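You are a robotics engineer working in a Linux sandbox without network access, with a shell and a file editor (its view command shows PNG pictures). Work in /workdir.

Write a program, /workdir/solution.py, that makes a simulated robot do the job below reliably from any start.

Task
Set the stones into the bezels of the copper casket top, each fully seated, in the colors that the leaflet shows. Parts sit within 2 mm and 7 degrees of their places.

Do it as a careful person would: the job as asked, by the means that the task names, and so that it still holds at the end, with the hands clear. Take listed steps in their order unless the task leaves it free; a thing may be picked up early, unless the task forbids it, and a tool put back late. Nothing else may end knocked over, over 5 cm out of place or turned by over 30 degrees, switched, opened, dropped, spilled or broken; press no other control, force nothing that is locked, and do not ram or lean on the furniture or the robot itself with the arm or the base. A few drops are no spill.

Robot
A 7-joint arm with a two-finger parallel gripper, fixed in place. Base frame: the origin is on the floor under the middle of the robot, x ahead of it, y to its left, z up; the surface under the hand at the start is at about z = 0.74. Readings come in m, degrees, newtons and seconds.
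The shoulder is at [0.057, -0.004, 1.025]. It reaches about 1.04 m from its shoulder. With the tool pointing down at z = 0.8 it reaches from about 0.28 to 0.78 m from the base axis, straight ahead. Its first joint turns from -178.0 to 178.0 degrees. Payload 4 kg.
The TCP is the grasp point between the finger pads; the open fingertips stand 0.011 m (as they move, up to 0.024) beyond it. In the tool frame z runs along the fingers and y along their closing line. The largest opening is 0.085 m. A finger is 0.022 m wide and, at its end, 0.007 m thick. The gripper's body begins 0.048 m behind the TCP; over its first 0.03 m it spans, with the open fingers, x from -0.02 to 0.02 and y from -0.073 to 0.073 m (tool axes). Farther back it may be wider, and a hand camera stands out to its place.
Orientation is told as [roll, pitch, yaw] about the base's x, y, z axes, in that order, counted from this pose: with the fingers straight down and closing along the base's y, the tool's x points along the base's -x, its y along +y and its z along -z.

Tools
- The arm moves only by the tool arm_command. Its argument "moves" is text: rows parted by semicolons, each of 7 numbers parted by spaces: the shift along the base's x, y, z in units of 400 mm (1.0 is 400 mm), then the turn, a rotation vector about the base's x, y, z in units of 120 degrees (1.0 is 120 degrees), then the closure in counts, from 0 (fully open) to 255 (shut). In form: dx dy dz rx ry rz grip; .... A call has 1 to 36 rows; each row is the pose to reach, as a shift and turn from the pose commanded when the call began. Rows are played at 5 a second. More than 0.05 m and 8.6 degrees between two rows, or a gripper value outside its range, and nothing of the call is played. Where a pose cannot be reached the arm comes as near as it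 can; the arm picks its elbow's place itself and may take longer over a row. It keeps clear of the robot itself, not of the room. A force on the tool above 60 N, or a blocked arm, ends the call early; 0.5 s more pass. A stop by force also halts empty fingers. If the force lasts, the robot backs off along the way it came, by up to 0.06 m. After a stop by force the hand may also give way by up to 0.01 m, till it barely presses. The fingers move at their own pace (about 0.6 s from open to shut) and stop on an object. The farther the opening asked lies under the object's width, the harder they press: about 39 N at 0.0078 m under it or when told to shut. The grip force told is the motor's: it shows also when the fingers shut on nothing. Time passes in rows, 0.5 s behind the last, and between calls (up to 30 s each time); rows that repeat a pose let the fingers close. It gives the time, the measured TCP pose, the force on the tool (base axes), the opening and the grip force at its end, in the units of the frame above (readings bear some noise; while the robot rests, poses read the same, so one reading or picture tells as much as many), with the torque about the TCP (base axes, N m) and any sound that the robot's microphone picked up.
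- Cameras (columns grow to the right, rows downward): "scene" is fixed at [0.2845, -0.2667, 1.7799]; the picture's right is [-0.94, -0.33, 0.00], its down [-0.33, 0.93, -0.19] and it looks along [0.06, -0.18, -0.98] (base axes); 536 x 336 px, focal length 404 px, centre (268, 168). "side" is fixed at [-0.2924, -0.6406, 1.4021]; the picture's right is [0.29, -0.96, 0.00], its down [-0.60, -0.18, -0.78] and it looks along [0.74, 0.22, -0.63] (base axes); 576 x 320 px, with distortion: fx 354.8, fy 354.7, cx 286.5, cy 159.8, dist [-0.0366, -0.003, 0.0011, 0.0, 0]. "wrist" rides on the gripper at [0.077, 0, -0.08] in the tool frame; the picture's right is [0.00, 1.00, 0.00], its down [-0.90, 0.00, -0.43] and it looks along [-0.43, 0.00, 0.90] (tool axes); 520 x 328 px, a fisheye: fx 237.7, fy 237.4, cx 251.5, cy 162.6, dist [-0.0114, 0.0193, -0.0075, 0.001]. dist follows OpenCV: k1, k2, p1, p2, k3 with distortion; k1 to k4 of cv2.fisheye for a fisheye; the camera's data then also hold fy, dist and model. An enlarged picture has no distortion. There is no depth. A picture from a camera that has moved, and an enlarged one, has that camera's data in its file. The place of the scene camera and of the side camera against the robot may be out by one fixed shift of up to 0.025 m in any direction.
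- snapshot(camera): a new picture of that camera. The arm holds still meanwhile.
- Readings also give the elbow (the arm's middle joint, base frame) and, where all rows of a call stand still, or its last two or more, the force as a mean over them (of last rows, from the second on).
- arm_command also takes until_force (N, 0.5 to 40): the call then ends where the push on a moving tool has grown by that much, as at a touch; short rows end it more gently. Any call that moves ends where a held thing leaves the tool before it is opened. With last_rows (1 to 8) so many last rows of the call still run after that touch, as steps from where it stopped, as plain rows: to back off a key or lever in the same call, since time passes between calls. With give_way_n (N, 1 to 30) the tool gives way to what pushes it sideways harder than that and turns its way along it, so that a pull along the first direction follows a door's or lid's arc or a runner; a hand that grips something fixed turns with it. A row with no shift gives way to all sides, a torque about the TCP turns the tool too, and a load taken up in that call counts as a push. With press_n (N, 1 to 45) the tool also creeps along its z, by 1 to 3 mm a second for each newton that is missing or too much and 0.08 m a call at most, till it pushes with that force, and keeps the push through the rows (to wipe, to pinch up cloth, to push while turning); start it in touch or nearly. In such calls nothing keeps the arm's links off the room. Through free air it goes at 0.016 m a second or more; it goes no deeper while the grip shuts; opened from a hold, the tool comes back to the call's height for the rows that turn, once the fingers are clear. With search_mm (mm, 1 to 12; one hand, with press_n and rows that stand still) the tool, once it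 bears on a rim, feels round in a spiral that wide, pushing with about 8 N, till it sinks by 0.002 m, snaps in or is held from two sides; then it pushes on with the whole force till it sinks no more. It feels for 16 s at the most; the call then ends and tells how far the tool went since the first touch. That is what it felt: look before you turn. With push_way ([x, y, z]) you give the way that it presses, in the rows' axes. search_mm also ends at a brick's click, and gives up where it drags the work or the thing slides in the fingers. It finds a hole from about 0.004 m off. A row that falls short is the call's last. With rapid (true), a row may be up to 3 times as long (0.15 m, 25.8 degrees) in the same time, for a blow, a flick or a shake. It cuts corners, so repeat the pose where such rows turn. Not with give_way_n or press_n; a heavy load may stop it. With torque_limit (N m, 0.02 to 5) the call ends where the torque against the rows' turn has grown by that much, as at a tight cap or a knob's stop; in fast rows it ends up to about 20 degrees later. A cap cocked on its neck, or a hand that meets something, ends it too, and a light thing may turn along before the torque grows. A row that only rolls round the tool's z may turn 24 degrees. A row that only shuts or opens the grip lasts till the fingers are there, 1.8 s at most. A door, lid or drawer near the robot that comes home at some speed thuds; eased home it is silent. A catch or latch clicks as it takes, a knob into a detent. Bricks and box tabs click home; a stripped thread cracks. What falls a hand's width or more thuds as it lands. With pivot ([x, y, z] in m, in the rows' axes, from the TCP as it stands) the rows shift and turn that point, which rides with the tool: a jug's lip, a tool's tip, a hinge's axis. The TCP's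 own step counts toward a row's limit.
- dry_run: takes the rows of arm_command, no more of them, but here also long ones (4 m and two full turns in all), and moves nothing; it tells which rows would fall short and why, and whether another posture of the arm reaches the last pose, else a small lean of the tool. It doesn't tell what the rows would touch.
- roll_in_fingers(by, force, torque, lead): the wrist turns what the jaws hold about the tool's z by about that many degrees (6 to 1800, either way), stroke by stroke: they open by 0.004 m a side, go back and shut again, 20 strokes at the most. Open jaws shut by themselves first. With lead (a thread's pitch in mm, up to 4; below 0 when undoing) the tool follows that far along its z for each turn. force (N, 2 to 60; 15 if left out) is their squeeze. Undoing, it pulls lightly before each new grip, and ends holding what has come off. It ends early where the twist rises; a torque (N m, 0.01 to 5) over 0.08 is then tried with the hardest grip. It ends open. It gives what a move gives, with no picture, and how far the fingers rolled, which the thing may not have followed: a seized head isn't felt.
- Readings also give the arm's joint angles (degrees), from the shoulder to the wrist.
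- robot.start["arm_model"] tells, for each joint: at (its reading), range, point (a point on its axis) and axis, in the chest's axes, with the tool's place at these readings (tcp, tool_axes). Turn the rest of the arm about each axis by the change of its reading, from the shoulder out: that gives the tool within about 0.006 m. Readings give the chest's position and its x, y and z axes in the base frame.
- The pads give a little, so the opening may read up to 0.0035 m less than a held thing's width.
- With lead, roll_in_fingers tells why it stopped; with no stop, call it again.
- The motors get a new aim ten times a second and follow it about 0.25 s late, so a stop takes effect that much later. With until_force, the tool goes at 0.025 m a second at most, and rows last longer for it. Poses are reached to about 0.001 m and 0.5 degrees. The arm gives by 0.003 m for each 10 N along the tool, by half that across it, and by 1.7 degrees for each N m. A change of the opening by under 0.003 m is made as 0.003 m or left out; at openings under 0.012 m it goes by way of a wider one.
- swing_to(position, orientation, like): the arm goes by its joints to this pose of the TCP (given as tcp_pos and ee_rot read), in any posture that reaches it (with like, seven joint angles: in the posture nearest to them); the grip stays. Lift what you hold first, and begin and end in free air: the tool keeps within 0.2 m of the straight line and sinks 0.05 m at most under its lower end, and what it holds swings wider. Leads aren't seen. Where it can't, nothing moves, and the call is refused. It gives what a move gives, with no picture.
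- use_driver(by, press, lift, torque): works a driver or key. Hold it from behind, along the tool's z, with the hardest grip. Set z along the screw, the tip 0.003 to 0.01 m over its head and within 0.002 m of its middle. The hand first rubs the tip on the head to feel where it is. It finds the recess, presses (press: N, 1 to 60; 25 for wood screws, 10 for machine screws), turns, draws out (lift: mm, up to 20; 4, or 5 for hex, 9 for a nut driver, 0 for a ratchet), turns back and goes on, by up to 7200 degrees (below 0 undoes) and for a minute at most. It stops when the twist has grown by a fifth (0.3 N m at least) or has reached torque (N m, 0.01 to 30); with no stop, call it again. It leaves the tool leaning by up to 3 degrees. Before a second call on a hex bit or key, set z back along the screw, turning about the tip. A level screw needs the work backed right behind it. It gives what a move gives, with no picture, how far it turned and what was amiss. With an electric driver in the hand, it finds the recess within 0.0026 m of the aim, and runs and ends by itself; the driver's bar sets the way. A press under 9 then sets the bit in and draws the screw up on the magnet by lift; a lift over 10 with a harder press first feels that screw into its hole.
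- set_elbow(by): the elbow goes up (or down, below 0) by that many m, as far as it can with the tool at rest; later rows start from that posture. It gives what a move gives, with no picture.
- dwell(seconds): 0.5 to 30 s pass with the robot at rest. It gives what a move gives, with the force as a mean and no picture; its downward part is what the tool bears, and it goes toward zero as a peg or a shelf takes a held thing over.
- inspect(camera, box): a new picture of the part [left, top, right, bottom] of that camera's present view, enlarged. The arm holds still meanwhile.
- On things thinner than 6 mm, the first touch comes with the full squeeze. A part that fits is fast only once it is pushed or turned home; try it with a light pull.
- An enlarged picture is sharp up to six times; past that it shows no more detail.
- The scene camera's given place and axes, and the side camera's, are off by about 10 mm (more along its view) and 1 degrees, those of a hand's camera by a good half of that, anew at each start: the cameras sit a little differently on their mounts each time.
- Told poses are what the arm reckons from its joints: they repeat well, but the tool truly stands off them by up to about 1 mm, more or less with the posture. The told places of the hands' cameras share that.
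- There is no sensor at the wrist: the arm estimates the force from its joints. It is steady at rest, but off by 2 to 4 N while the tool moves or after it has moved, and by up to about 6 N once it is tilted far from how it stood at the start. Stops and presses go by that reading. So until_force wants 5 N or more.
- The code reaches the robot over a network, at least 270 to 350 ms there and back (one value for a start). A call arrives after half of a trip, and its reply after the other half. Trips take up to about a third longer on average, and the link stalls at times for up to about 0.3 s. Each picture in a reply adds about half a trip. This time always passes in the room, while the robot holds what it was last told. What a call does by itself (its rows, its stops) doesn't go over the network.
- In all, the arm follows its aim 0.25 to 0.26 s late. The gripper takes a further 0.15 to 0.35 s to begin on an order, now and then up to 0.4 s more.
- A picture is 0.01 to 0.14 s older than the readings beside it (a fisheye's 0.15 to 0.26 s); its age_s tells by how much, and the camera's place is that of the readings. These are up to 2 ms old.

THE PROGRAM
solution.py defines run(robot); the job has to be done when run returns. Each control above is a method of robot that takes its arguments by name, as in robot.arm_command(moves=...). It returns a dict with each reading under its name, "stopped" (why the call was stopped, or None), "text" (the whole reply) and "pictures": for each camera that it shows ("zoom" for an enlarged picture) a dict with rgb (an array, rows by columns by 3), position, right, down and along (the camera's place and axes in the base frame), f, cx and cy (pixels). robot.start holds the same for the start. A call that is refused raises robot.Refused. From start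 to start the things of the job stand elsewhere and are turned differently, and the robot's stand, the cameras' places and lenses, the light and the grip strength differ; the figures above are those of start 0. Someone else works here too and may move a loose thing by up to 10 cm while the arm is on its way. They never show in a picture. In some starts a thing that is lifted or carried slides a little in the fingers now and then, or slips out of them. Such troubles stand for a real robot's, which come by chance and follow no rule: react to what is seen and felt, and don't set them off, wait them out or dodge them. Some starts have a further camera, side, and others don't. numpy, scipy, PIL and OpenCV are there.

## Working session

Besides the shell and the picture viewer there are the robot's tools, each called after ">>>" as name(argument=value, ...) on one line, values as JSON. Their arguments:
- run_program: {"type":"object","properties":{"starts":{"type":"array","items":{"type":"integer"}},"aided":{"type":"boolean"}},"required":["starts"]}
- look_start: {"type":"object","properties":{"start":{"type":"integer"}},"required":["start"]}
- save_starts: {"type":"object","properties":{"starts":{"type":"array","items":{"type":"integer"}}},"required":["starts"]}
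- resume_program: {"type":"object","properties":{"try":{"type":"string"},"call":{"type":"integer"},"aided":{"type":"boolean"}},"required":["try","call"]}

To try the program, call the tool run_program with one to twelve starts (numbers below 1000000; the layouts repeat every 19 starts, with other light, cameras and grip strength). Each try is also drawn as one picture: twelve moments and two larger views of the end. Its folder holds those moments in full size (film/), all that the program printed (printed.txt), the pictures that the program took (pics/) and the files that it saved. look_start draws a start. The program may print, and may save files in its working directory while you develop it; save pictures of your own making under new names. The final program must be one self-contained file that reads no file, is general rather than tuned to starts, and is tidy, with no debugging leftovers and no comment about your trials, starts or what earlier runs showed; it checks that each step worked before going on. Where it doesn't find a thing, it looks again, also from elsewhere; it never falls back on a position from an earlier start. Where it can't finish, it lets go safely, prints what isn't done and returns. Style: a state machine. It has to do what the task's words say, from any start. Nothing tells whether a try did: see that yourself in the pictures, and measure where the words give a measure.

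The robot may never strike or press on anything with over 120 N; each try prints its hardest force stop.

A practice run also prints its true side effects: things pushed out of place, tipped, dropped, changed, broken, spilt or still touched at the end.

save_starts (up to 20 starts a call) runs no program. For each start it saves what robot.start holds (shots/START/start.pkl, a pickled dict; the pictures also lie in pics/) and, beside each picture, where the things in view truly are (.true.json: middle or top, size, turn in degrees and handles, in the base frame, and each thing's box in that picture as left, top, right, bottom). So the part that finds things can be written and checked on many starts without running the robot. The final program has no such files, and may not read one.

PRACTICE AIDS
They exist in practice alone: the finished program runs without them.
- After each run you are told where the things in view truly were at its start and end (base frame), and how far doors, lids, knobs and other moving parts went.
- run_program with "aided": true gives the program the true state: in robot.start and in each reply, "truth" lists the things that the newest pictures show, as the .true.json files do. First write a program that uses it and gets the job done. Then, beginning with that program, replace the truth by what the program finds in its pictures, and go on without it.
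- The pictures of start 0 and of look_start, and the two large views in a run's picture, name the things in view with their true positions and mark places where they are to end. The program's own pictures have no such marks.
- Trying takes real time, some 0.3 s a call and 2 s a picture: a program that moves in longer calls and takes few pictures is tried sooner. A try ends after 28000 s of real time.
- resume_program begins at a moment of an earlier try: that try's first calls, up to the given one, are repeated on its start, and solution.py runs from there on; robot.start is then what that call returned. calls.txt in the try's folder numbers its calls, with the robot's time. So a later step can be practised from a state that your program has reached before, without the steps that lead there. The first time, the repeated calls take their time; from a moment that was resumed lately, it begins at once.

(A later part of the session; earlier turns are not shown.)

```bash
cd /workdir; cat src/p3_arm.py src/p4_scene.py
```

```text
# ---------------------------------------------------------------- the hand

FULL_OPENING = 0.085
PAD_HALF = 0.011
PAD_THICKNESS = 0.007
PAD_GIVE = 0.3 * MM
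PLAY = 0.008    # how much wider than a stone the fingers open around it
HAND_DOWN = np.diag([1.0, -1.0, -1.0])
TOOL_AT_ZERO = np.diag([-1.0, 1.0, -1.0])    # the tool's axes at zero roll, pitch and yaw


def tip_reach(opening):
    """How far the fingertips stand beyond the TCP at an opening."""
    return 0.0242 - 0.057 + np.sqrt(0.057 ** 2 - (opening / 2 - 0.006) ** 2)


def tool_axes(camera_heading, pitch=0.0, roll=0.0):
    """The tool's axes with the hand camera toward a heading. A pitch over 0 leans the camera down;
    a roll puts one finger lower than the other."""
    about_x, about_y = (turn(np.multiply.outer(angle, axis)) for angle, axis in zip((roll, pitch), np.eye(3)))
    return yaw(camera_heading) @ about_x @ about_y @ HAND_DOWN


def lean_and_heading(R):
    """Splits the tool's axes into a lean from the plumb line (a rotation vector) and a heading."""
    lean = swing(-UP, R[..., 2])
    return lean, heading((turn(-lean) @ R)[..., 0])


def finger_boxes(shut, opened):
    """What the fingers fill between two openings: x, y and z ranges and a point spacing, in mm."""
    inner, outer, tip = shut / 2 / MM, opened / 2 / MM, tip_reach(shut) / MM
    left = [((-11, 11), (inner, outer + 7), (tip - 38, tip), 4),
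            ((-9, 9), (outer + 7, outer + 14), (tip - 38, tip - 6), 5),
            ((-20, 20), (0.85 * inner, outer + 28), (tip - 75, tip - 35), 12)]
    return left + [(x, (-y[1], -y[0]), z, spacing) for x, y, z, spacing in left]


BODY_BOXES = [((-40, 40), (-45, 45), (-150, -80), 16),     # palm
              ((-47, 47), (-50, 50), (-360, -150), 22),    # wrist
              ((-72, -40), (-22, 22), (-175, -118), 16),   # cable box
              ((40, 90), (-50, 50), (-195, -135), 18)]     # camera mount
CAMERA_BOX = ((-21, 21), (-21, 21), (-36, 6), 11)


def box_points(x, y, z, spacing):
    axes = [np.linspace(*span, int(np.ceil((span[1] - span[0]) / spacing)) + 1) for span in (x, y, z)]
    grid = np.array(list(product(*axes)))
    return grid[((grid == grid[0]) | (grid == grid[-1])).any(1)] * MM


@lru_cache(maxsize=None)
def hand_points(shut, opened):
    span = 64 + 9 * opened / FULL_OPENING
    linkage = ((-22, 22), (-span, span), (-100, -46), 15)
    return np.vstack([box_points(*box) for box in finger_boxes(shut, opened) + [linkage] + BODY_BOXES])


# ---------------------------------------------------------------- the arm

class Blocked(Exception):
    """A move through free air was cut short."""


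class Slipped(Exception):
    """The stone has left the fingers."""


class Arm:
    """The robot's controls, spoken to in absolute poses."""
    ROW_STEP, ROW_TURN, MOST_ROWS = 0.04, 7.0, 36

    def __init__(self, robot):
        self.robot, self.reading = robot, robot.start
        self.opening, self.holding = FULL_OPENING, False
        self.mount, self.cast = ORIGIN, np.zeros(2)
        self.commanded = self.pose
        self.lens = robot.start["pictures"]["wrist"]
        self.told_camera = self.pose.inverse() @ View(self.lens).told
        model = robot.start["arm_model"]
        joints = np.array(model["point"])
        self.shoulder = np.array(robot.start["chest position"]) + [*joints[0, :2], joints[1, 2]]
        self.upper_arm, self.forearm, self.hand = np.linalg.norm(
            np.diff([joints[1], joints[3], joints[5], model["tcp"]], axis=0), axis=1)

    @property
    def pose(self):
        axes = Rotation.from_euler("xyz", self.reading["ee_rot"], degrees=True).as_matrix()
        return Pose(axes @ TOOL_AT_ZERO, np.array(self.reading["tcp_pos"], float))

    @property
    def camera(self):
        """The hand camera in the tool's frame."""
        return self.told_camera @ self.mount

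    @property
    def width(self):
        return self.reading["grip_width"]

    def bulk(self, shut, opened):
        """Points on the hand and the wrist, in the tool's frame."""
        return np.vstack([hand_points(round(shut, 3), round(opened, 3)), self.camera.place(box_points(*CAMERA_BOX))])

    def solids(self):
        """The fingers, where they are now."""
        return [self.pose.place(box_points(x, y, z, 25)) for x, y, z, _ in finger_boxes(self.width, self.width)]

    # --- what can be reached

    def azimuth(self, point):
        return heading(point - self.shoulder)

    def radius(self, point):
        return np.linalg.norm((point - self.shoulder)[..., :2], axis=-1)

    def around(self, azimuth, radius, z):
        return (self.shoulder * [1, 1, 0] + np.asarray(radius)[..., None] * level(azimuth)
                + np.multiply.outer(z, UP))

    def spin(self, pose):
        """The hand camera's heading, counted from straight away from the shoulder."""
        return wrap(lean_and_heading(pose.R)[1] - self.azimuth(pose.p))

    def joints_of(self, pose):
        """The elbow and the wrist for a pose of the tool, with the elbow up."""
        wrist = pose.p - self.hand * pose.R[..., 2]
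        span = np.linalg.norm(wrist - self.shoulder, axis=-1, keepdims=True)
        along = (wrist - self.shoulder) / span
        foot = np.minimum((span ** 2 + self.upper_arm ** 2 - self.forearm ** 2) / (2 * span), self.upper_arm)
        rise = unit(UP - along * along[..., 2:]) * np.sqrt(self.upper_arm ** 2 - foot ** 2)
        return self.shoulder + along * foot + rise, wrist

    def strain(self, pose):
        """0 for an easy pose; rises toward the joints' ends and is infinite beyond them."""
        elbow, wrist = self.joints_of(pose)
        span = np.linalg.norm(wrist - self.shoulder, axis=-1)
        spare = self.upper_arm + self.forearm - span
        fore, fingers = unit(wrist - elbow), pose.R[..., 2]
        bend, hinge = angle_between(fore, fingers), unit(np.cross(fore, fingers))
        roll = np.abs(angle_about(unit(np.cross(UP, wrist - self.shoulder)), hinge, fore))
        twist = np.abs(angle_about(hinge, -pose.R[..., 1], fingers))
        twist = np.maximum(np.where(roll > 135, 180 - twist, twist), np.abs(self.spin(pose)))
        strain = (np.maximum(0.05 - spare, 0) * 20 + np.maximum(0.34 - span, 0) * 15
                  + np.maximum(twist - 110, 0) / 70 + np.maximum(bend - 95, 0) / 30
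                  + np.maximum(45 - np.abs(roll - 125), 0) / 60
                  + np.maximum(25 - bend, 0) / 25 * np.sin(np.radians(roll))
                  + np.maximum(np.abs(self.azimuth(wrist)) - 125, 0) / 20)
        beyond = (spare < 0.014) | (span < 0.27) | (self.radius(wrist) < 0.2) | (bend > 111) | (twist > 163)
        return np.where(beyond, np.inf, strain)

    def arc(self, start, goal):
        """Poses from start to goal, swinging round the shoulder and keeping the last joint in range."""
        ends = Pose.stack([start, goal])
        azimuth, radius, spin = self.azimuth(ends.p), self.radius(ends.p), self.spin(ends)
        if abs(spin[0]) > 150 and np.linalg.norm(turn_vector(start.R @ self.pose.R.T)) < 3:
            last_joint = self.reading["joint angles"][6]
            spin[0] = last_joint + wrap(spin[0] - last_joint)
        lean = (yaw(-azimuth) @ lean_and_heading(ends.R)[0][..., None])[..., 0]
        first, last = np.c_[azimuth, radius, ends.p[:, 2], spin, lean]

        def poses(count):
            rows = np.linspace(first, last, count + 1)
            return Pose(yaw(rows[:, 0]) @ turn(rows[:, 4:]) @ tool_axes(rows[:, 3]), self.around(*rows[:, :3].T))

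        fine = poses(20)
        steps = np.linalg.norm(np.diff(fine.p, axis=0), axis=1) / self.ROW_STEP
        turns = np.linalg.norm(turn_vector(fine.R[1:] @ np.swapaxes(fine.R[:-1], 1, 2)), axis=1) / self.ROW_TURN
        return list(poses(int(20 * max(steps.max(), turns.max())) + 1))[1:]

    def line(self, start, goal, step):
        """Poses along a short straight line."""
        by = turn_vector(goal.R @ start.R.T)
        count = int(max(np.linalg.norm(goal.p - start.p) / step, np.linalg.norm(by) / self.ROW_TURN)) + 1
        return [Pose(turn(by * k) @ start.R, start.p + (goal.p - start.p) * k) for k in np.arange(1, count + 1) / count]

    @property
    def _base(self):
        """Rows count from the commanded pose. Unless the arm presses, the measured one is the better guide."""
        return self.commanded if np.linalg.norm(self.commanded.p - self.pose.p) > 1.8 * MM else self.pose

    def _rows(self, poses, openings):
        here, turned, rows = self._base, np.zeros(3), []
        for pose, opening in zip(poses, openings):
            counts = round(255 * (1 - np.clip(opening / FULL_OPENING, 0, 1)))
            short = turn_vector(pose.R @ here.R.T)
            turned = min(short, short - 360 * unit(short), key=lambda v: np.linalg.norm(v - turned))
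            rows.append(" ".join(f"{v:.6f}" for v in np.r_[(pose.p - here.p) / 0.4, turned / 120]) + f" {counts}")
        return ";".join(rows)

    def can_follow(self, poses):
        """Asks the robot whether it could go through these poses from where it is."""
        every = -(-len(poses) // self.MOST_ROWS)
        try:
            rows = self._rows(poses[::-every][::-1], repeat(self.opening))
            return "would fall short" not in self.robot.dry_run(moves=rows)
        except self.robot.Refused:
            return False

    # --- moving

    def _command(self, poses, openings, **options):
        aim = Pose(poses[-1].R @ self._base.R.T @ self.commanded.R, poses[-1].p - self._base.p + self.commanded.p)
        self.reading = self.robot.arm_command(moves=self._rows(poses, openings), **options)
        astray = np.linalg.norm(aim.p - self.pose.p) > (0.012 if "until_force" in options else 2.5 * MM)
        self.commanded = self.pose if self.reading["stopped"] or astray else aim
        if self.holding and ("left the tool" in (self.reading["stopped"] or "") or self.width < 0.01):
            self.holding = False
            raise Slipped

    def play(self, poses, opening=None, **options):
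        """Goes through these poses, changing the opening once under way; False if the move was cut short."""
        waiting = [self.opening] * min(3, len(poses) - 1)
        self.opening = self.opening if opening is None else opening
        openings = waiting + [self.opening] * len(poses)
        for first in range(0, len(poses), self.MOST_ROWS):
            part = poses[first:first + self.MOST_ROWS]
            self._command(part, openings[first:], **options)
            if self.reading["stopped"] or np.linalg.norm(self.pose.p - part[-1].p) > 0.006:
                return False
        return True

    def move(self, goal, step=0.012):
        if not self.play(self.line(self.pose, goal, step)):
            raise Blocked

    def feel(self, goal, step, force=7.0):
        """Moves toward a pose until something is touched; True if something was."""
        return not self.play(self.line(self.pose, goal, step), until_force=force)

    def wriggle(self, radius, force):
        """Presses down, feeling round in a spiral until the held stone sinks in."""
        self._command([self.pose] * 2, repeat(self.opening), press_n=force, search_mm=radius / MM, push_way=[0, 0, -1])
        self.commanded = self.pose

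    def grip(self, opening):
        self.opening, self.holding = opening, False
        self._command([self.pose] * 2, repeat(opening))

    @property
    def crooked(self):
        """Whether the elbow has wandered far to one side, or the wrist has turned over."""
        joints = self.reading["joint angles"]
        return abs(joints[2]) > 60 or abs(joints[4]) > 100

    def swing_plainly(self, goal):
        """Swings to a pose in the plain posture, elbow up. The hand must be high over the table."""
        plain = [float(self.azimuth(goal.p)), 15.0, 0.0, 95.0, 0.0, 45.0, float(self.spin(goal))]
        angles = Rotation.from_matrix(goal.R @ TOOL_AT_ZERO).as_euler("xyz", degrees=True)
        try:
            self.reading = self.robot.swing_to(position=goal.p.tolist(), orientation=angles.tolist(), like=plain)
            self.commanded = self.pose
        except self.robot.Refused:
            pass

    # --- looking

    def picture(self, target, half):
        """An enlarged picture from the hand camera: about `half` to each side of a point."""
        ray = (self.pose @ self.camera).local(target)
        lens_centre = [self.lens["cx"], self.lens["cy"]]
        middle = unit(ray[:2]) * np.radians(angle_between(ray, UP)) * self.lens["f"] + lens_centre
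        extent = np.arctan2(half, np.linalg.norm(ray)) * self.lens["f"]
        size = np.array(self.lens["rgb"].shape[1::-1])
        box = np.r_[np.clip(middle - extent, 0, size - 40), np.clip(middle + extent, 40, size)]
        reply = self.robot.inspect(camera="wrist", box=[int(round(v)) for v in box])
        view = View(reply["pictures"]["zoom"], self.mount, self.cast)
        view.hand = view.cover(self.solids(), 2)
        return view

    def viewpoint(self, target, R, distance, dip=0.0):
        """The tool's pose that shows a point at a distance, dip degrees under the picture's middle."""
        ray = np.roll(level(90.0 - np.asarray(dip, float)), 1, axis=-1) * distance
        return Pose(R, target - (R @ (ray @ self.camera.R.T + self.camera.p)[..., None])[..., 0])


# ---------------------------------------------------------------- the work place

class Relief:
    """A height map around a point."""
    CELL, CELLS = 1.25 * MM, 1000

    def __init__(self, middle, heights):
        self.middle = middle
        self.corner = middle[:2] - self.CELL * (self.CELLS - 1) / 2
        self.heights = np.broadcast_to(np.float32(heights), (self.CELLS, self.CELLS)).copy()

    def points(self, z):
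        x, y = np.meshgrid(*(self.corner[:, None] + self.CELL * np.arange(self.CELLS)))
        return np.dstack([x, y, np.full_like(x, z)])

    def add(self, outline, z):
        """Stands a prism of height z on a convex outline."""
        cells = (outline[:, :2] - self.corner) / self.CELL
        left, top = np.clip(cells.min(0), 0, self.CELLS - 1).astype(int)
        right, bottom = np.clip(cells.max(0) + 2, 1, self.CELLS).astype(int)
        part = self.heights[top:bottom, left:right]
        polygon = cv2.convexHull(np.int32((cells - [left, top]) * 16))
        np.maximum(part, z, out=part, where=cv2.fillConvexPoly(np.zeros(part.shape, np.uint8), polygon, 1, shift=4) > 0)

    def grown(self, by):
        """The same with everything wider, or (below 0) narrower."""
        return Relief(self.middle, (cv2.dilate if by > 0 else cv2.erode)(self.heights, disc(abs(by) / self.CELL)))

    def under(self, points):
        cells = np.clip((points[..., :2] - self.corner) / self.CELL + 0.5, 0, self.CELLS - 1).astype(np.intp)
        return self.heights[cells[..., 1], cells[..., 0]]

    def gap(self, points):
        """How far a set of points (or each of a stack of sets) stays above everything."""
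        return (points[..., 2] - self.under(points)).min(-1)


@dataclass(eq=False)
class Thing:
    """A loose stone. One that the leaflet has no use for has no colour."""
    colour: str
    centre: np.ndarray
    outline: np.ndarray
    doubt: float

    @property
    def solid(self):
        return prism(self.outline, self.centre[2] - 9 * MM, self.centre[2] + 12 * MM)


class Scene:
    """What is known of the table and of all that is on it."""
    LOOSE_HEIGHT = 24 * MM

    def __init__(self):
        self.casket, self.leaflet, self.bezels = None, None, casket_bezels()
        self.top, self.boards, self.things = None, [], []
        self.spots, self.spot_room = np.zeros((0, 3)), np.zeros(0)

    @property
    def table(self):
        return self.casket.p[2] - RIM_HEIGHT

    def seat(self, bezel):
        return self.casket @ bezel.seat

    def on_casket(self, point):
        return (np.abs(self.casket.local(point)[:2]) < CASKET_OUTLINE[0, :2]).all()

    def on_table(self, point):
        return cv2.pointPolygonTest(self.top, tuple(point[:2] / MM), True) > -15

    def casket_solid(self):
        return prism(self.casket.place(CASKET_OUTLINE * 1.04), self.table, self.casket.p[2])

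    def set_stones(self, colour=None):
        return [self.seat(b).place(b.shape.vertices) for b in self.bezels if b.filled and colour in (None, b.colour)]

    def look_alikes(self, stone):
        """The other stones of a stone's colour, as solids."""
        return self.set_stones(stone.colour) + [t.solid for t in self.things if t.colour == stone.colour and t is not stone]

    def behind_leaflet(self, distance):
        """The leaflet's foot line, a little lengthened and moved back by a distance."""
        along = unit(self.leaflet[1] - self.leaflet[0])
        return self.leaflet + np.outer([-0.012, 0.012], along) + distance * np.cross(UP, along)

    def leaflet_solid(self):
        top = self.behind_leaflet(LEAFLET_HEIGHT * np.tan(np.radians(LEAFLET_LEAN))) + UP * LEAFLET_HEIGHT
        corners = np.vstack([self.behind_leaflet(0.0), self.behind_leaflet(0.16), top])
        return np.linspace(corners[:, None], corners[None], 8).reshape(-1, 3)

    def ground(self):
        """What a stone can lie on."""
        relief = Relief(self.casket.p, self.table)
        for board in self.boards:
            relief.add(board, self.table + BOARD_HEIGHT)
        for outline in (CASKET_OUTLINE, CLASP_OUTLINE):
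            relief.add(self.casket.place(outline), self.casket.p[2] - BEZEL_DEPTH)
        return relief

    def obstacles(self, but=None):
        relief = self.ground()
        for thing in self.things:
            if thing is not but:
                relief.add(thing.outline, thing.centre[2] - STONE_HEIGHT / 2 + self.LOOSE_HEIGHT)
        for bezel in self.bezels:
            relief.add(self.casket.place(bezel.rim[0]), self.casket.p[2])
        for stone in self.set_stones():
            relief.add(stone, stone[:, 2].max())
        if self.leaflet is not None:
            for height in np.linspace(0.02, LEAFLET_HEIGHT + 0.02, 16):
                front = (height - 0.035) * np.tan(np.radians(LEAFLET_LEAN))
                relief.add(np.vstack([self.behind_leaflet(front), self.behind_leaflet(0.17)]), self.table + height)
        return relief

    def unseen(self, view):
        """The pixels in which the table is hidden by the hand or the leaflet."""
        return view.hand | view.cover([] if self.leaflet is None else [self.leaflet_solid()], 2)

    def map_table(self, views):
        """Finds the boards and the bare spots of the table, each place from the view most nearly above it."""
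        grid = Relief(self.casket.p, 0.0)
        points = grid.points(self.table + BOARD_HEIGHT)
        slant, kinds = np.full(points.shape[:2], np.inf), np.zeros(points.shape[:2] + (2,), np.float32)
        for view in views:
            pixels = view.project(points)
            away = np.linalg.norm((points - view.pose.p)[..., :2], axis=-1)
            better = (away < slant) & view.inside(pixels, 1) & (sample(np.float32(self.unseen(view)), pixels) == 0)
            board = np.where(view.cover([self.casket_solid()]), -1, view.score(BOARD)).astype(np.float32)
            slant[better], kinds[better] = away[better], sample(np.dstack([view.score(TABLE), board]), pixels)[better]
        bare = opened(kinds[..., 0] <= 0, 3 * MM / grid.CELL) == 0
        top = np.vstack(regions(opened(bare, 0.015 / grid.CELL), (0.15 / grid.CELL) ** 2) or [np.zeros((1, 2))])
        self.top, self.boards = np.float32((grid.corner + hull_of(top) * grid.CELL) / MM), []
        for contour in regions(opened(kinds[..., 1] > 0, 4 * MM / grid.CELL), 0.5 * (BOARD_SIDE / grid.CELL) ** 2):
            middle, sides, angle = fit_rectangle(contour)
            pose, sides = flat_pose(*(grid.corner + middle * grid.CELL), 0.0, angle), sides * grid.CELL
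            if sides.max() < 1.4 * BOARD_SIDE and self.on_table(pose.p):
                sides[np.abs(sides - BOARD_SIDE) < 0.012] = BOARD_SIDE
                self.boards.append(pose.place(rectangle(*sides / 2)))
        room = cv2.distanceTransform(np.uint8(bare), cv2.DIST_L2, 3)[::28, ::28] * grid.CELL
        self.spots, self.spot_room = points[::28, ::28][room > 0.05], room[room > 0.05]

    def _blobs(self, view, hidden):
        """(colour, contour) of everything in a picture that may be a stone."""
        pixel = view.pixel_size(view.hit(view.centre, self.table))
        masks = {colour: (view.score(rows) > 0) & ~view.cover(self.set_stones(colour), 1 + 1.5 * MM / pixel)
                 for colour, rows in COLOURS.items()}
        masks["yellow"] &= ~view.cover([prism(self.casket.place(CLASP_OUTLINE), self.table, self.casket.p[2])])
        # Black and white stones are less warm than the boards, and less green than the table.
        u, v = view.chroma
        tops = [outline + UP * (self.table + BOARD_HEIGHT) for outline in self.boards]
        board = view.cover(tops) & (view.score(BOARD) > 0) & ~hidden
        warmth = np.median(v[board]) if board.sum() > 2000 else -0.13
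        masks[""] = ((v > warmth + 0.033) & (np.abs(u - 0.05) < 0.09) & ~view.cover([self.casket_solid()])
                     & ~widened(np.any(list(masks.values()), axis=0), 1.5 * MM / pixel))
        return [(colour, contour) for colour, mask in masks.items()
                for contour in regions(opened(mask & ~hidden, (1.0 if colour else 2.5) * MM / pixel), 20)
                if colour or abs(contrast(view, contour, MM / pixel)) > 0.14]

    def observe(self, view, held=()):
        """Brings the list of loose things up to date with a picture."""
        hidden = self.unseen(view) | view.cover(held, 12)
        edge = widened(hidden | ~np.pad(np.ones(view.size[::-1] - 2, bool), 1), 2)
        ground, blobs = self.ground(), self._blobs(view, hidden)

        def gone(thing):
            if not view.inside(view.project(thing.solid)).all() or (view.cover([thing.solid]) & edge).any():
                return False
            pixel, near = tuple(view.project(thing.centre)), -5 * MM / view.pixel_size(thing.centre)
            return not any(colour == thing.colour and cv2.pointPolygonTest(contour, pixel, True) > near
                           for colour, contour in blobs)

        self.things = [thing for thing in self.things if not gone(thing)]
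        for colour, contour in blobs:
            if not edge[contour[:, 1], contour[:, 0]].any():
                self._note(view, ground, colour, hull_of(contour))

    def _note(self, view, ground, colour, hull):
        z = self.table + BOARD_HEIGHT + STONE_HEIGHT / 2
        for _ in range(2):
            z = float(ground.under(view.hit(centroid(hull), z))) + STONE_HEIGHT / 2
        centre, outline = view.hit(centroid(hull), z), view.hit(hull, z)
        slant, area = angle_between(view.pose.p - centre, UP), area_of(outline[:, :2] / MM)
        if slant > 55 or not (120 if colour else 90) < area < 2200 or not self.on_table(centre):
            return
        pixel = view.pixel_size(centre)
        outline = outline + unit(outline - centre) * (0.7 * pixel + (0 if colour else 2.5 * MM))
        seen = Thing(colour, centre, outline, 6 * MM * np.tan(np.radians(slant)) + 1.5 * pixel)
        known = [thing for thing in self.things if thing.colour == colour and cv2.pointPolygonTest(
            np.float32(outline[:, :2] / MM), tuple(thing.centre[:2] / MM), True) > -4]
        if not known:
            self.things.append(seen)
        elif len(known) == 1:
            moved = np.linalg.norm(known[0].centre - centre) > 2 * MM + seen.doubt
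            if moved or seen.doubt < known[0].doubt:
                vars(known[0]).update(vars(seen))

    def track(self, view, held=()):
        """The casket's pose as this picture shows it, which is also noted; None if it isn't where it was."""
        hidden = view.hand | view.cover([*self.set_stones(), *held], 1.5 * MM / view.pixel_size(self.casket.p))
        pose = track_casket(view, self.bezels, self.casket, hidden)
        if pose is not None:
            self.casket = pose.raised(self.casket.p[2] - pose.p[2])
        return pose

    def seat_error(self, view, bezel):
        """How far the outline of a bezel's stone lies from that of a seated one."""
        stone = self.seat(bezel).place(bezel.shape.vertices)
        others = [solid for solid in self.set_stones() if not np.allclose(solid[0], stone[0])]
        seen = silhouette(view, bezel.colour, stone.mean(0), 0.008, others)
        if seen is None:
            return np.inf
        # The rim hides the stone's foot, and mirrors its colour.
        least = np.c_[stone[:, :2], np.maximum(stone[:, 2], self.casket.p[2] + MM)]
        most = np.vstack([least, self.casket.place(bezel.rim[0])])
        return np.percentile(np.maximum(-seen.excess(least), seen.excess(most)), 90)

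    def resting_fit(self, thing, shape, silhouettes):
        """The pose of a stone that best agrees with its silhouettes and with lying on something.
        Also gives the lead of that pose over the best one with another side up."""
        low, high = self.ground().grown(-2.5 * MM), self.obstacles(but=thing).grown(2.5 * MM)
        fitter, fits = StoneFitter(shape, silhouettes), []
        for fit in fitter.search():
            points = fit.pose.place(shape.skin)
            sunk, afloat = low.gap(points), high.gap(points)
            drop, unsteady = min(sunk, 0) + max(afloat, 0), False
            if sunk - afloat < 0.5 * MM:
                fit = self._laid_down(fitter, fit.pose.raised(-drop))
                unsteady = 12 < angle_between(fit.pose.R[:, 2], UP) < 70
            fits.append(Fit(fit.pose, fit.cost + min(abs(drop) / (3 * MM), 3) ** 2 + unsteady))
        best = min(fits, key=lambda fit: fit.cost)
        rivals = [fit.cost for fit in fits if angle_between(fit.pose.R[:, 2], best.pose.R[:, 2]) > 25]
        return best, min(rivals, default=np.inf) - best.cost

    @staticmethod
    def _laid_down(fitter, pose):
        """Refits a stone that lies on level ground, at the height of that ground."""
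        points, up = pose.place(fitter.shape.vertices), pose.R[:, 2]
        if angle_between(up, UP) > 12:
            return fitter.adjust(pose, (50, 50, 0.3), (20, 20, 50))
        flat = Pose(turn(swing(up, UP)) @ pose.R, np.r_[pose.point(fitter.shape.middle)[:2], points[:, 2].min()])
        return fitter.adjust(flat, (50, 50, 0.05), (0.05, 0.05, 50))
```

```bash
cd /workdir; cat src/p5_plan.py
```

```text
# ---------------------------------------------------------------- planning

APPROACH = 0.035    # how far the hand stands off before it closes in on a stone
HOVER = 0.025       # how far over its seat a stone is held for a last look
SLIDE = 0.012       # how far a carried stone may come to hang out of the fingers
ALIGNED = np.cos(np.radians(1.0))


@dataclass(eq=False)
class Grasps:
    """Ways to hold a stone (or one of them), with the tool's poses in the stone's frame."""
    tool: Pose
    width: np.ndarray
    firm: np.ndarray      # the stone won't turn as the fingers shut
    square: np.ndarray    # held across its width and from above, as it goes into a bezel
    family: np.ndarray    # the same for grasps that differ only by a small shift
    cost: np.ndarray

    def __getitem__(self, index):
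        return Grasps(*(values[index] for values in vars(self).values()))


@dataclass(eq=False)
class Plan:
    """A grasp, and where it takes the stone: into a bezel or, without one, onto the table."""
    grasp: Grasps
    goal: Pose
    bezel: Bezel
    cost: float


def pinches(shape, axis, down):
    """All grasps that close along an axis. Both directions are in the stone's frame."""
    reach = shape.skin @ axis
    across = np.abs(shape.holds @ axis).max() > ALIGNED or (shape is ROUND and abs(axis[2]) < 0.03)
    lengthwise, upended = abs(axis[0]) > ALIGNED and not across, abs(axis[2]) > ALIGNED
    firm, width = across or lengthwise or upended, np.ptp(reach)
    # Taken askew, a stone turns about its middle until the pads hold it by its wall, or by base and crown.
    ways = np.vstack([shape.holds, -shape.holds, UP, -UP])
    final = axis if firm else ways[(ways @ axis).argmax()]
    skew = angle_between(final, axis)
    contacts = [(patch - shape.middle) @ turn(swing(final, axis)).T + shape.middle for patch in shape.patches(final)]
    middle = np.mean([c.mean(0) for c in contacts], axis=0)
    middle += axis * ((reach.max() + reach.min()) / 2 - axis @ middle)
    straight = -UP if across else down
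    pitch, side, depth, shift = np.array(list(product(
        np.arange(-180, 180, 7.5), (1, -1), np.array([-1, 0.6, 2.5, 4, 6, 8]) * MM,
        np.array([-8, -5, -2.5, 0, 2.5, 5, 8]) * MM))).T
    z = turn(np.outer(pitch, axis)) @ unit(straight - axis * (straight @ axis))
    y = np.outer(side, axis)
    x = np.cross(y, z)
    # How much of each patch of contact lies well within its pad.
    margins = [np.minimum(PAD_HALF - np.abs(x @ (c - middle).T - shift[:, None]), depth[:, None] - z @ (c - middle).T)
               for c in contacts]
    hold = np.min([np.clip(margin / ((2.5 + skew / 10) * MM), 0, 1).mean(1) for margin in margins], axis=0)
    lean, askew = angle_between(z, down), abs(axis @ down)
    # Between its ends a stone is held only just; near that line it jumps out of the fingers.
    risk = 2.5 if lengthwise else 0.0 if firm else 2.0 + skew / 15
    cost = 3 * (1 - hold) + lean / 90 + risk + np.abs(shift) / 0.02 + 6 * np.maximum(x @ down - 0.45, 0) + 3 * askew
    tool = Pose(np.stack([x, y, z], axis=-1), middle + z * (depth - tip_reach(width))[:, None] + x * shift[:, None])
    grasps = Grasps(tool, np.full(len(z), width), np.full(len(z), firm), across & (np.abs(pitch) < 16),
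                    pitch * side + 1000 * side, cost)
    return grasps[(lean < 63) & (hold > (0.45 if lengthwise else 0.25)) & (askew < 0.62) & (skew < 50)]


def drop_height(shape, tool, width, down):
    """How far the stone hangs over level ground that the fingers touch. down is in the stone's frame."""
    along = (down[..., None, :] @ tool.R)[..., 0, :]
    fingers = ((tool.p * down).sum(-1) + PAD_HALF * np.abs(along[..., 0])
               + (width / 2 + PAD_THICKNESS) * np.abs(along[..., 1]) + tip_reach(width) * along[..., 2])
    return fingers - shape.support(down)


def landing_cost(shape, down, down_before, firm):
    """What it costs to let a stone go with this side down: above all the regrasps still to come."""
    tilt, turned = angle_between(down, -UP), angle_between(down, down_before)
    fall = np.maximum(shape.support(down) - down @ shape.middle - shape.half[1], 0)
    cost = np.min([np.where(tilt < 43, 10 + tilt / 10, np.inf),
                   np.where(np.abs(tilt - 90) < 22, 20 + np.abs(tilt - 90) / 5 + fall / 0.005, np.inf),
                   np.where(turned < 9, 30.0, np.inf)], axis=0)
    return np.where(firm | (turned < 27), cost, np.inf)


def retreat(hand):
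    """Where the hand draws back to once it has let go. A rolled one slides out from under the stone."""
    back, rolled = -hand.R[..., 2], np.abs(hand.R[..., 2, 1:2]) > 0.2
    return hand.shifted(0.022 * np.where(rolled, unit(back * [1, 1, 0.25]), back))


class Planner:
    """Plans in the scene as it is now, leaving out the stone that is to be moved."""
    # The tool's pitch and roll for letting a stone go, and how far the stone may then fall.
    RELEASES = np.array([(pitch, 0.0, 0.011) for pitch in np.arange(-60.0, 43.0, 3.75)]
                        + [(pitch, side * roll, drop) for pitch in (-15.0, -7.5, 0.0, 7.5, 15.0) for side in (1, -1)
                           for roll, drop in ((25.0, 0.006), (50.0, 0.0009))])

    def __init__(self, arm, scene, stone=None):
        self.arm, self.scene = arm, scene
        self.relief = scene.obstacles(but=stone)

    @cached_property
    def roomy(self):
        return self.relief.grown(0.01)

    @cached_property
    def margins(self):
        """The relief with ever smaller margins, and the cost of not keeping each."""
        return [(self.roomy, 0.4), (self.relief.grown(5 * MM), 1.0),
                (self.relief.grown(2.5 * MM), 2.5), (self.relief.grown(1 * MM), np.inf)]

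    def crowding(self, poses, points):
        """For each pose of these points: 0 with room to spare, infinite if they would touch something."""
        cost = np.zeros(len(poses.p))
        for first in range(0, len(cost), 400):
            placed = poses[first:first + 400].place(points)
            open_cases = np.arange(len(placed))
            for relief, price in self.margins:
                open_cases = open_cases[relief.gap(placed[open_cases]) < 0.9 * MM]
                cost[first + open_cases] = price
        return cost

    def effort(self, poses, width):
        """Strain and crowding of the hand around a stone of that width."""
        cost = 2 * self.arm.strain(poses)
        points = self.arm.bulk(width, width + PLAY)
        tips = points[points[:, 2] > points[:, 2].max() - 0.1 * MM]
        hopeful = np.isfinite(cost) & (self.relief.gap(poses.place(tips[::3])) > 0.9 * MM)
        cost[~hopeful] = np.inf
        cost[hopeful] += self.crowding(poses[hopeful], points)
        return cost

    def fits(self, pose, width):
        return np.isfinite(self.effort(Pose.stack([pose]), width)[0])

    # --- routes

    def route(self, start, goal, cargo=()):
        """Poses that take the hand up, over everything, and down to the goal; or None."""
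        cargo = [solid + [0, 0, slide] for solid in cargo for slide in (0, SLIDE)]
        points = np.vstack([self.arm.bulk(0.018, max(self.arm.opening, 0.05)), *cargo])
        tallest = self.scene.table + RIM_HEIGHT - BEZEL_DEPTH + STONE_HEIGHT

        def drawn_in(pose, by):
            radius = self.arm.radius(pose.p)
            return Pose(pose.R, self.arm.around(self.arm.azimuth(pose.p), min(radius, max(radius - by, 0.55)), pose.p[2]))

        for pull in (0.0, 0.08, 0.16, 0.3):
            stops = [start, drawn_in(start, pull), drawn_in(goal, pull), goal] if pull else [start, goal]
            path = Pose.stack([start] + [q for a, b in zip(stops, stops[1:]) for q in self.arm.arc(a, b)])
            placed = path.place(points)
            lack = 0.007 - np.minimum(self.roomy.gap(placed), placed[..., 2].min(-1) - tallest)
            cruise = (path.p[:, 2] + lack)[lack > 0].max(initial=-np.inf)
            path = path.raised(np.maximum(cruise - path.p[:, 2], 0))
            if lack.max() < 0.09 and np.isfinite(self.arm.strain(path[1:])).all():
                rise = self.arm.line(start, path[0], 0.02) + [path[0]] if cruise > start.p[2] + 2 * MM else []
                sink = [path[-1]] + self.arm.line(path[-1], goal, 0.02) if cruise > goal.p[2] else []
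                return rise + list(path[1:]) + sink
        return None

    def viewpoints(self, target, used=(), distance=0.18):
        """Poses from which the hand camera sees a stone clearly, best first: steeply from above,
        or else from a direction well apart from those used."""
        offset, pitch, dip = np.array(list(product(
            np.arange(-150.0, 151.0, 30.0), (-45.0, -35.0, -22.0, -10.0, 0.0, 12.0), (-24.0, -14.0, -4.0, 5.0)))).T
        poses = self.arm.viewpoint(target, tool_axes(self.arm.azimuth(target) + offset, pitch), distance, dip)
        eyes = poses.point(self.arm.camera.p)
        slant = angle_between(eyes - target, UP)
        cost = 2 * self.arm.strain(poses) + np.abs(offset - self.arm.spin(self.arm.pose)) / 150 + np.abs(pitch) / 60
        if len(used):
            apart = np.min([angle_between(eyes - target, eye - target) for eye in used], axis=0)
            cost += np.maximum(38 - apart, 0) / 8 + np.abs(slant - 38) / 12
        else:
            cost += np.maximum(slant - 6, 0) / 8
        foot = target + 8 * MM * level(np.arange(0.0, 360.0, 45.0)) - 6 * MM * UP
        sight_lines = foot[:, None] + (eyes[:, None, None] - foot[:, None]) * np.geomspace(0.02, 1, 24)[:, None]
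        cost += 8 * (self.relief.gap(sight_lines) < 0).mean(1)
        cost[self.roomy.gap(poses.place(self.arm.bulk(0.05, FULL_OPENING))) < 0.012] = np.inf
        return [poses[k] for k in np.argsort(cost)[:12] if np.isfinite(cost[k])]

    # --- taking a stone to its bezel, or to where it is easier to take

    def grasps(self, shape, pose):
        """All grasps that the hand can make on a stone where it lies."""
        down = -pose.R[2]
        first = unit(np.cross(UP, down)) if abs(down[2]) < 0.995 else np.array([0.0, 1.0, 0.0])
        axes, found = [], []
        for axis in chain(shape.holds, np.eye(3)[::2], turn(np.outer(np.arange(0.0, 180.0, 15.0), down)) @ first):
            if abs(axis @ down) < 0.62 and all(abs(axis @ other) < 0.995 for other in axes):
                axes.append(axis)
        for number, axis in enumerate(axes):
            grasps = pinches(shape, axis, down)
            if len(grasps.cost):
                grasps.cost += self.effort(pose @ grasps.tool, grasps.width[0])
                grasps.family += 10000 * number
                found.append(grasps[np.isfinite(grasps.cost)])
        return [grasps for grasps in found if len(grasps.cost)]

    def settings(self, shape, grasps, bezels):
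        """Plans that take the stone straight into one of these bezels."""
        plans = []
        for group in grasps:
            group = group[group.square]
            group = group[drop_height(shape, group.tool, group.width, -UP) < -BEZEL_DEPTH - 0.9 * MM]
            group = group[np.argsort(group.cost)[:6 if shape is ROUND else 24]]
            for bezel, angle in product(bezels if len(group.cost) else [], shape.turns[::2 if shape is ROUND else 1]):
                seat = self.scene.seat(bezel) @ flat_pose(0, 0, 0, angle)
                if self.relief.gap(seat.place(shape.vertices * [1, 1, 0])) < -BEZEL_DEPTH - 5 * MM:
                    continue
                hands = seat @ group.tool
                cost = group.cost + self.effort(hands, group.width[0]) + np.abs(self.arm.spin(hands)) / 400
                if np.isfinite(cost.min()):
                    plans.append(Plan(group[cost.argmin()], seat, bezel, cost.min()))
        return sorted(plans, key=lambda plan: plan.cost)

    def put_downs(self, shape, pose, grasps):
        """Plans that put the stone on a bare spot, turned as far toward upright as can be; best first."""
        pitch, roll, most_drop = self.RELEASES.T
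        releases, down_before, options = tool_axes(0.0, pitch, roll), -pose.R[2], []
        for group in grasps:
            down = np.swapaxes(group.tool.R @ -releases[:, 2].T, 1, 2)
            drop = np.maximum(drop_height(shape, group.tool[:, None], group.width[:, None], down), 0)
            # Let go from a rolled hand, a stone topples as it should only over the edge that it lay on.
            steady = (roll == 0) | (np.abs(wrap(heading(down) - heading(down_before))) < 4.5)
            cost = (group.cost[:, None] + landing_cost(shape, down, down_before, group.firm[:, None])
                    + np.where(steady & (drop < most_drop), drop / 0.004, np.inf)
                    + np.hypot(pitch, roll) / 90 + np.maximum(pitch - 30, 0) / 10)
            for family in np.unique(group.family):
                own = np.where(group.family[:, None] == family, cost, np.inf)
                k, release = np.unravel_index(own.argmin(), own.shape)
                if np.isfinite(own[k, release]):
                    options.append((own[k, release], group[k], releases[release]))
        options.sort(key=lambda option: option[0])
        for first in range(0, min(len(options), 60), 6):
            plans = [self._placed(shape, pose.p, *option) for option in options[first:first + 6]]
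            yield from sorted((plan for plan in plans if np.isfinite(plan.cost)), key=lambda plan: plan.cost)

    def _placed(self, shape, source, cost, grasp, release):
        """The best spot and heading for letting a stone go with the tool leaning as in release."""
        spots, room = self.scene.spots, self.scene.spot_room
        for thing in self.scene.things:
            room = np.minimum(room, np.linalg.norm((spots - thing.centre)[:, :2], axis=1) - 0.015)
        radius, away = self.arm.radius(spots), np.linalg.norm(spots - self.scene.casket.p, axis=1)
        usable = (room > 0.04) & (radius > 0.33) & (radius < 0.66) & (away < 0.5)
        if not usable.any():
            return Plan(grasp, None, None, np.inf)
        headings = np.arange(0.0, 360.0, 15.0)
        spots, room, away = (np.repeat(values[usable], len(headings), axis=0) for values in (spots, room, away))
        R = yaw(np.tile(headings, usable.sum())) @ release @ grasp.tool.R.T
        down, hand = -R[0, 2], grasp.tool.place(self.arm.bulk(grasp.width, grasp.width + PLAY))
        height = max(shape.support(down), (hand @ down).max()) + 1.1 * MM
        stones = Pose(R, (spots - R @ shape.middle) * [1, 1, 0] + UP * (self.scene.table + height))
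        hands, next_hands = stones @ grasp.tool, self._next_hands(shape, stones)
        merit = np.max if shape is TEARDROP and down[2] < -0.7 else np.min
        costs = np.maximum(0.09 - room, 0) * 25 + np.linalg.norm(spots - source, axis=1) + away
        rough = costs + 2 * self.arm.strain(hands) + 2 * merit([self.arm.strain(q) for q in next_hands], axis=0)
        best = np.argsort(rough)[:60]
        costs = (costs[best] + np.maximum(*(self.effort(q[best], grasp.width) for q in (hands, retreat(hands))))
                 + np.minimum(merit([self.effort(q[best], 0.02) for q in next_hands], axis=0), 12))
        return Plan(grasp, stones[best[costs.argmin()]], None, cost + costs.min())

    def _next_hands(self, shape, stones):
        """Where the hand would go to take these stones up again, once they have come to rest."""
        length, up = stones.R[..., 0], stones.R[..., 2]
        if abs(up[0, 2]) < 0.5:
            ways = [tool_axes(heading(up) + angle) for angle in (90, -90)]
        else:
            ways = [tool_axes(heading(length) + angle, 0.0 if up[0, 2] > 0 else -52.0) for angle in (0, 180)]
        middle = stones.point(shape.middle) * [1, 1, 0] + UP * (self.scene.table + 0.013)
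        return [Pose(R, middle).backed(tip_reach(0.02) - 2 * MM) for R in ways]

    def plans(self, shape, pose, bezels):
        """Everything that could be done with a stone, best first."""
        grasps = self.grasps(shape, pose)
        settings = self.settings(shape, grasps, bezels)
        yield from [plan for plan in settings if plan.cost < 9][:5]
        yield from self.put_downs(shape, pose, grasps)

    def whole_way(self, shape, pose, plan):
        """The poses of a plan, from where the hand is to where it lets go; or None."""
        grasp, release = pose @ plan.grasp.tool, plan.goal @ plan.grasp.tool
        cargo = [plan.grasp.tool.local(shape.vertices[::7])]
        there = self.route(self.arm.pose, grasp.backed(APPROACH))
        onward = self.route(grasp, release.raised(HOVER), cargo)
        if there is None or onward is None or not self.fits(grasp.backed(APPROACH), plan.grasp.width):
            return None
        return there + [grasp] * 2 + onward + [release] * 2
```

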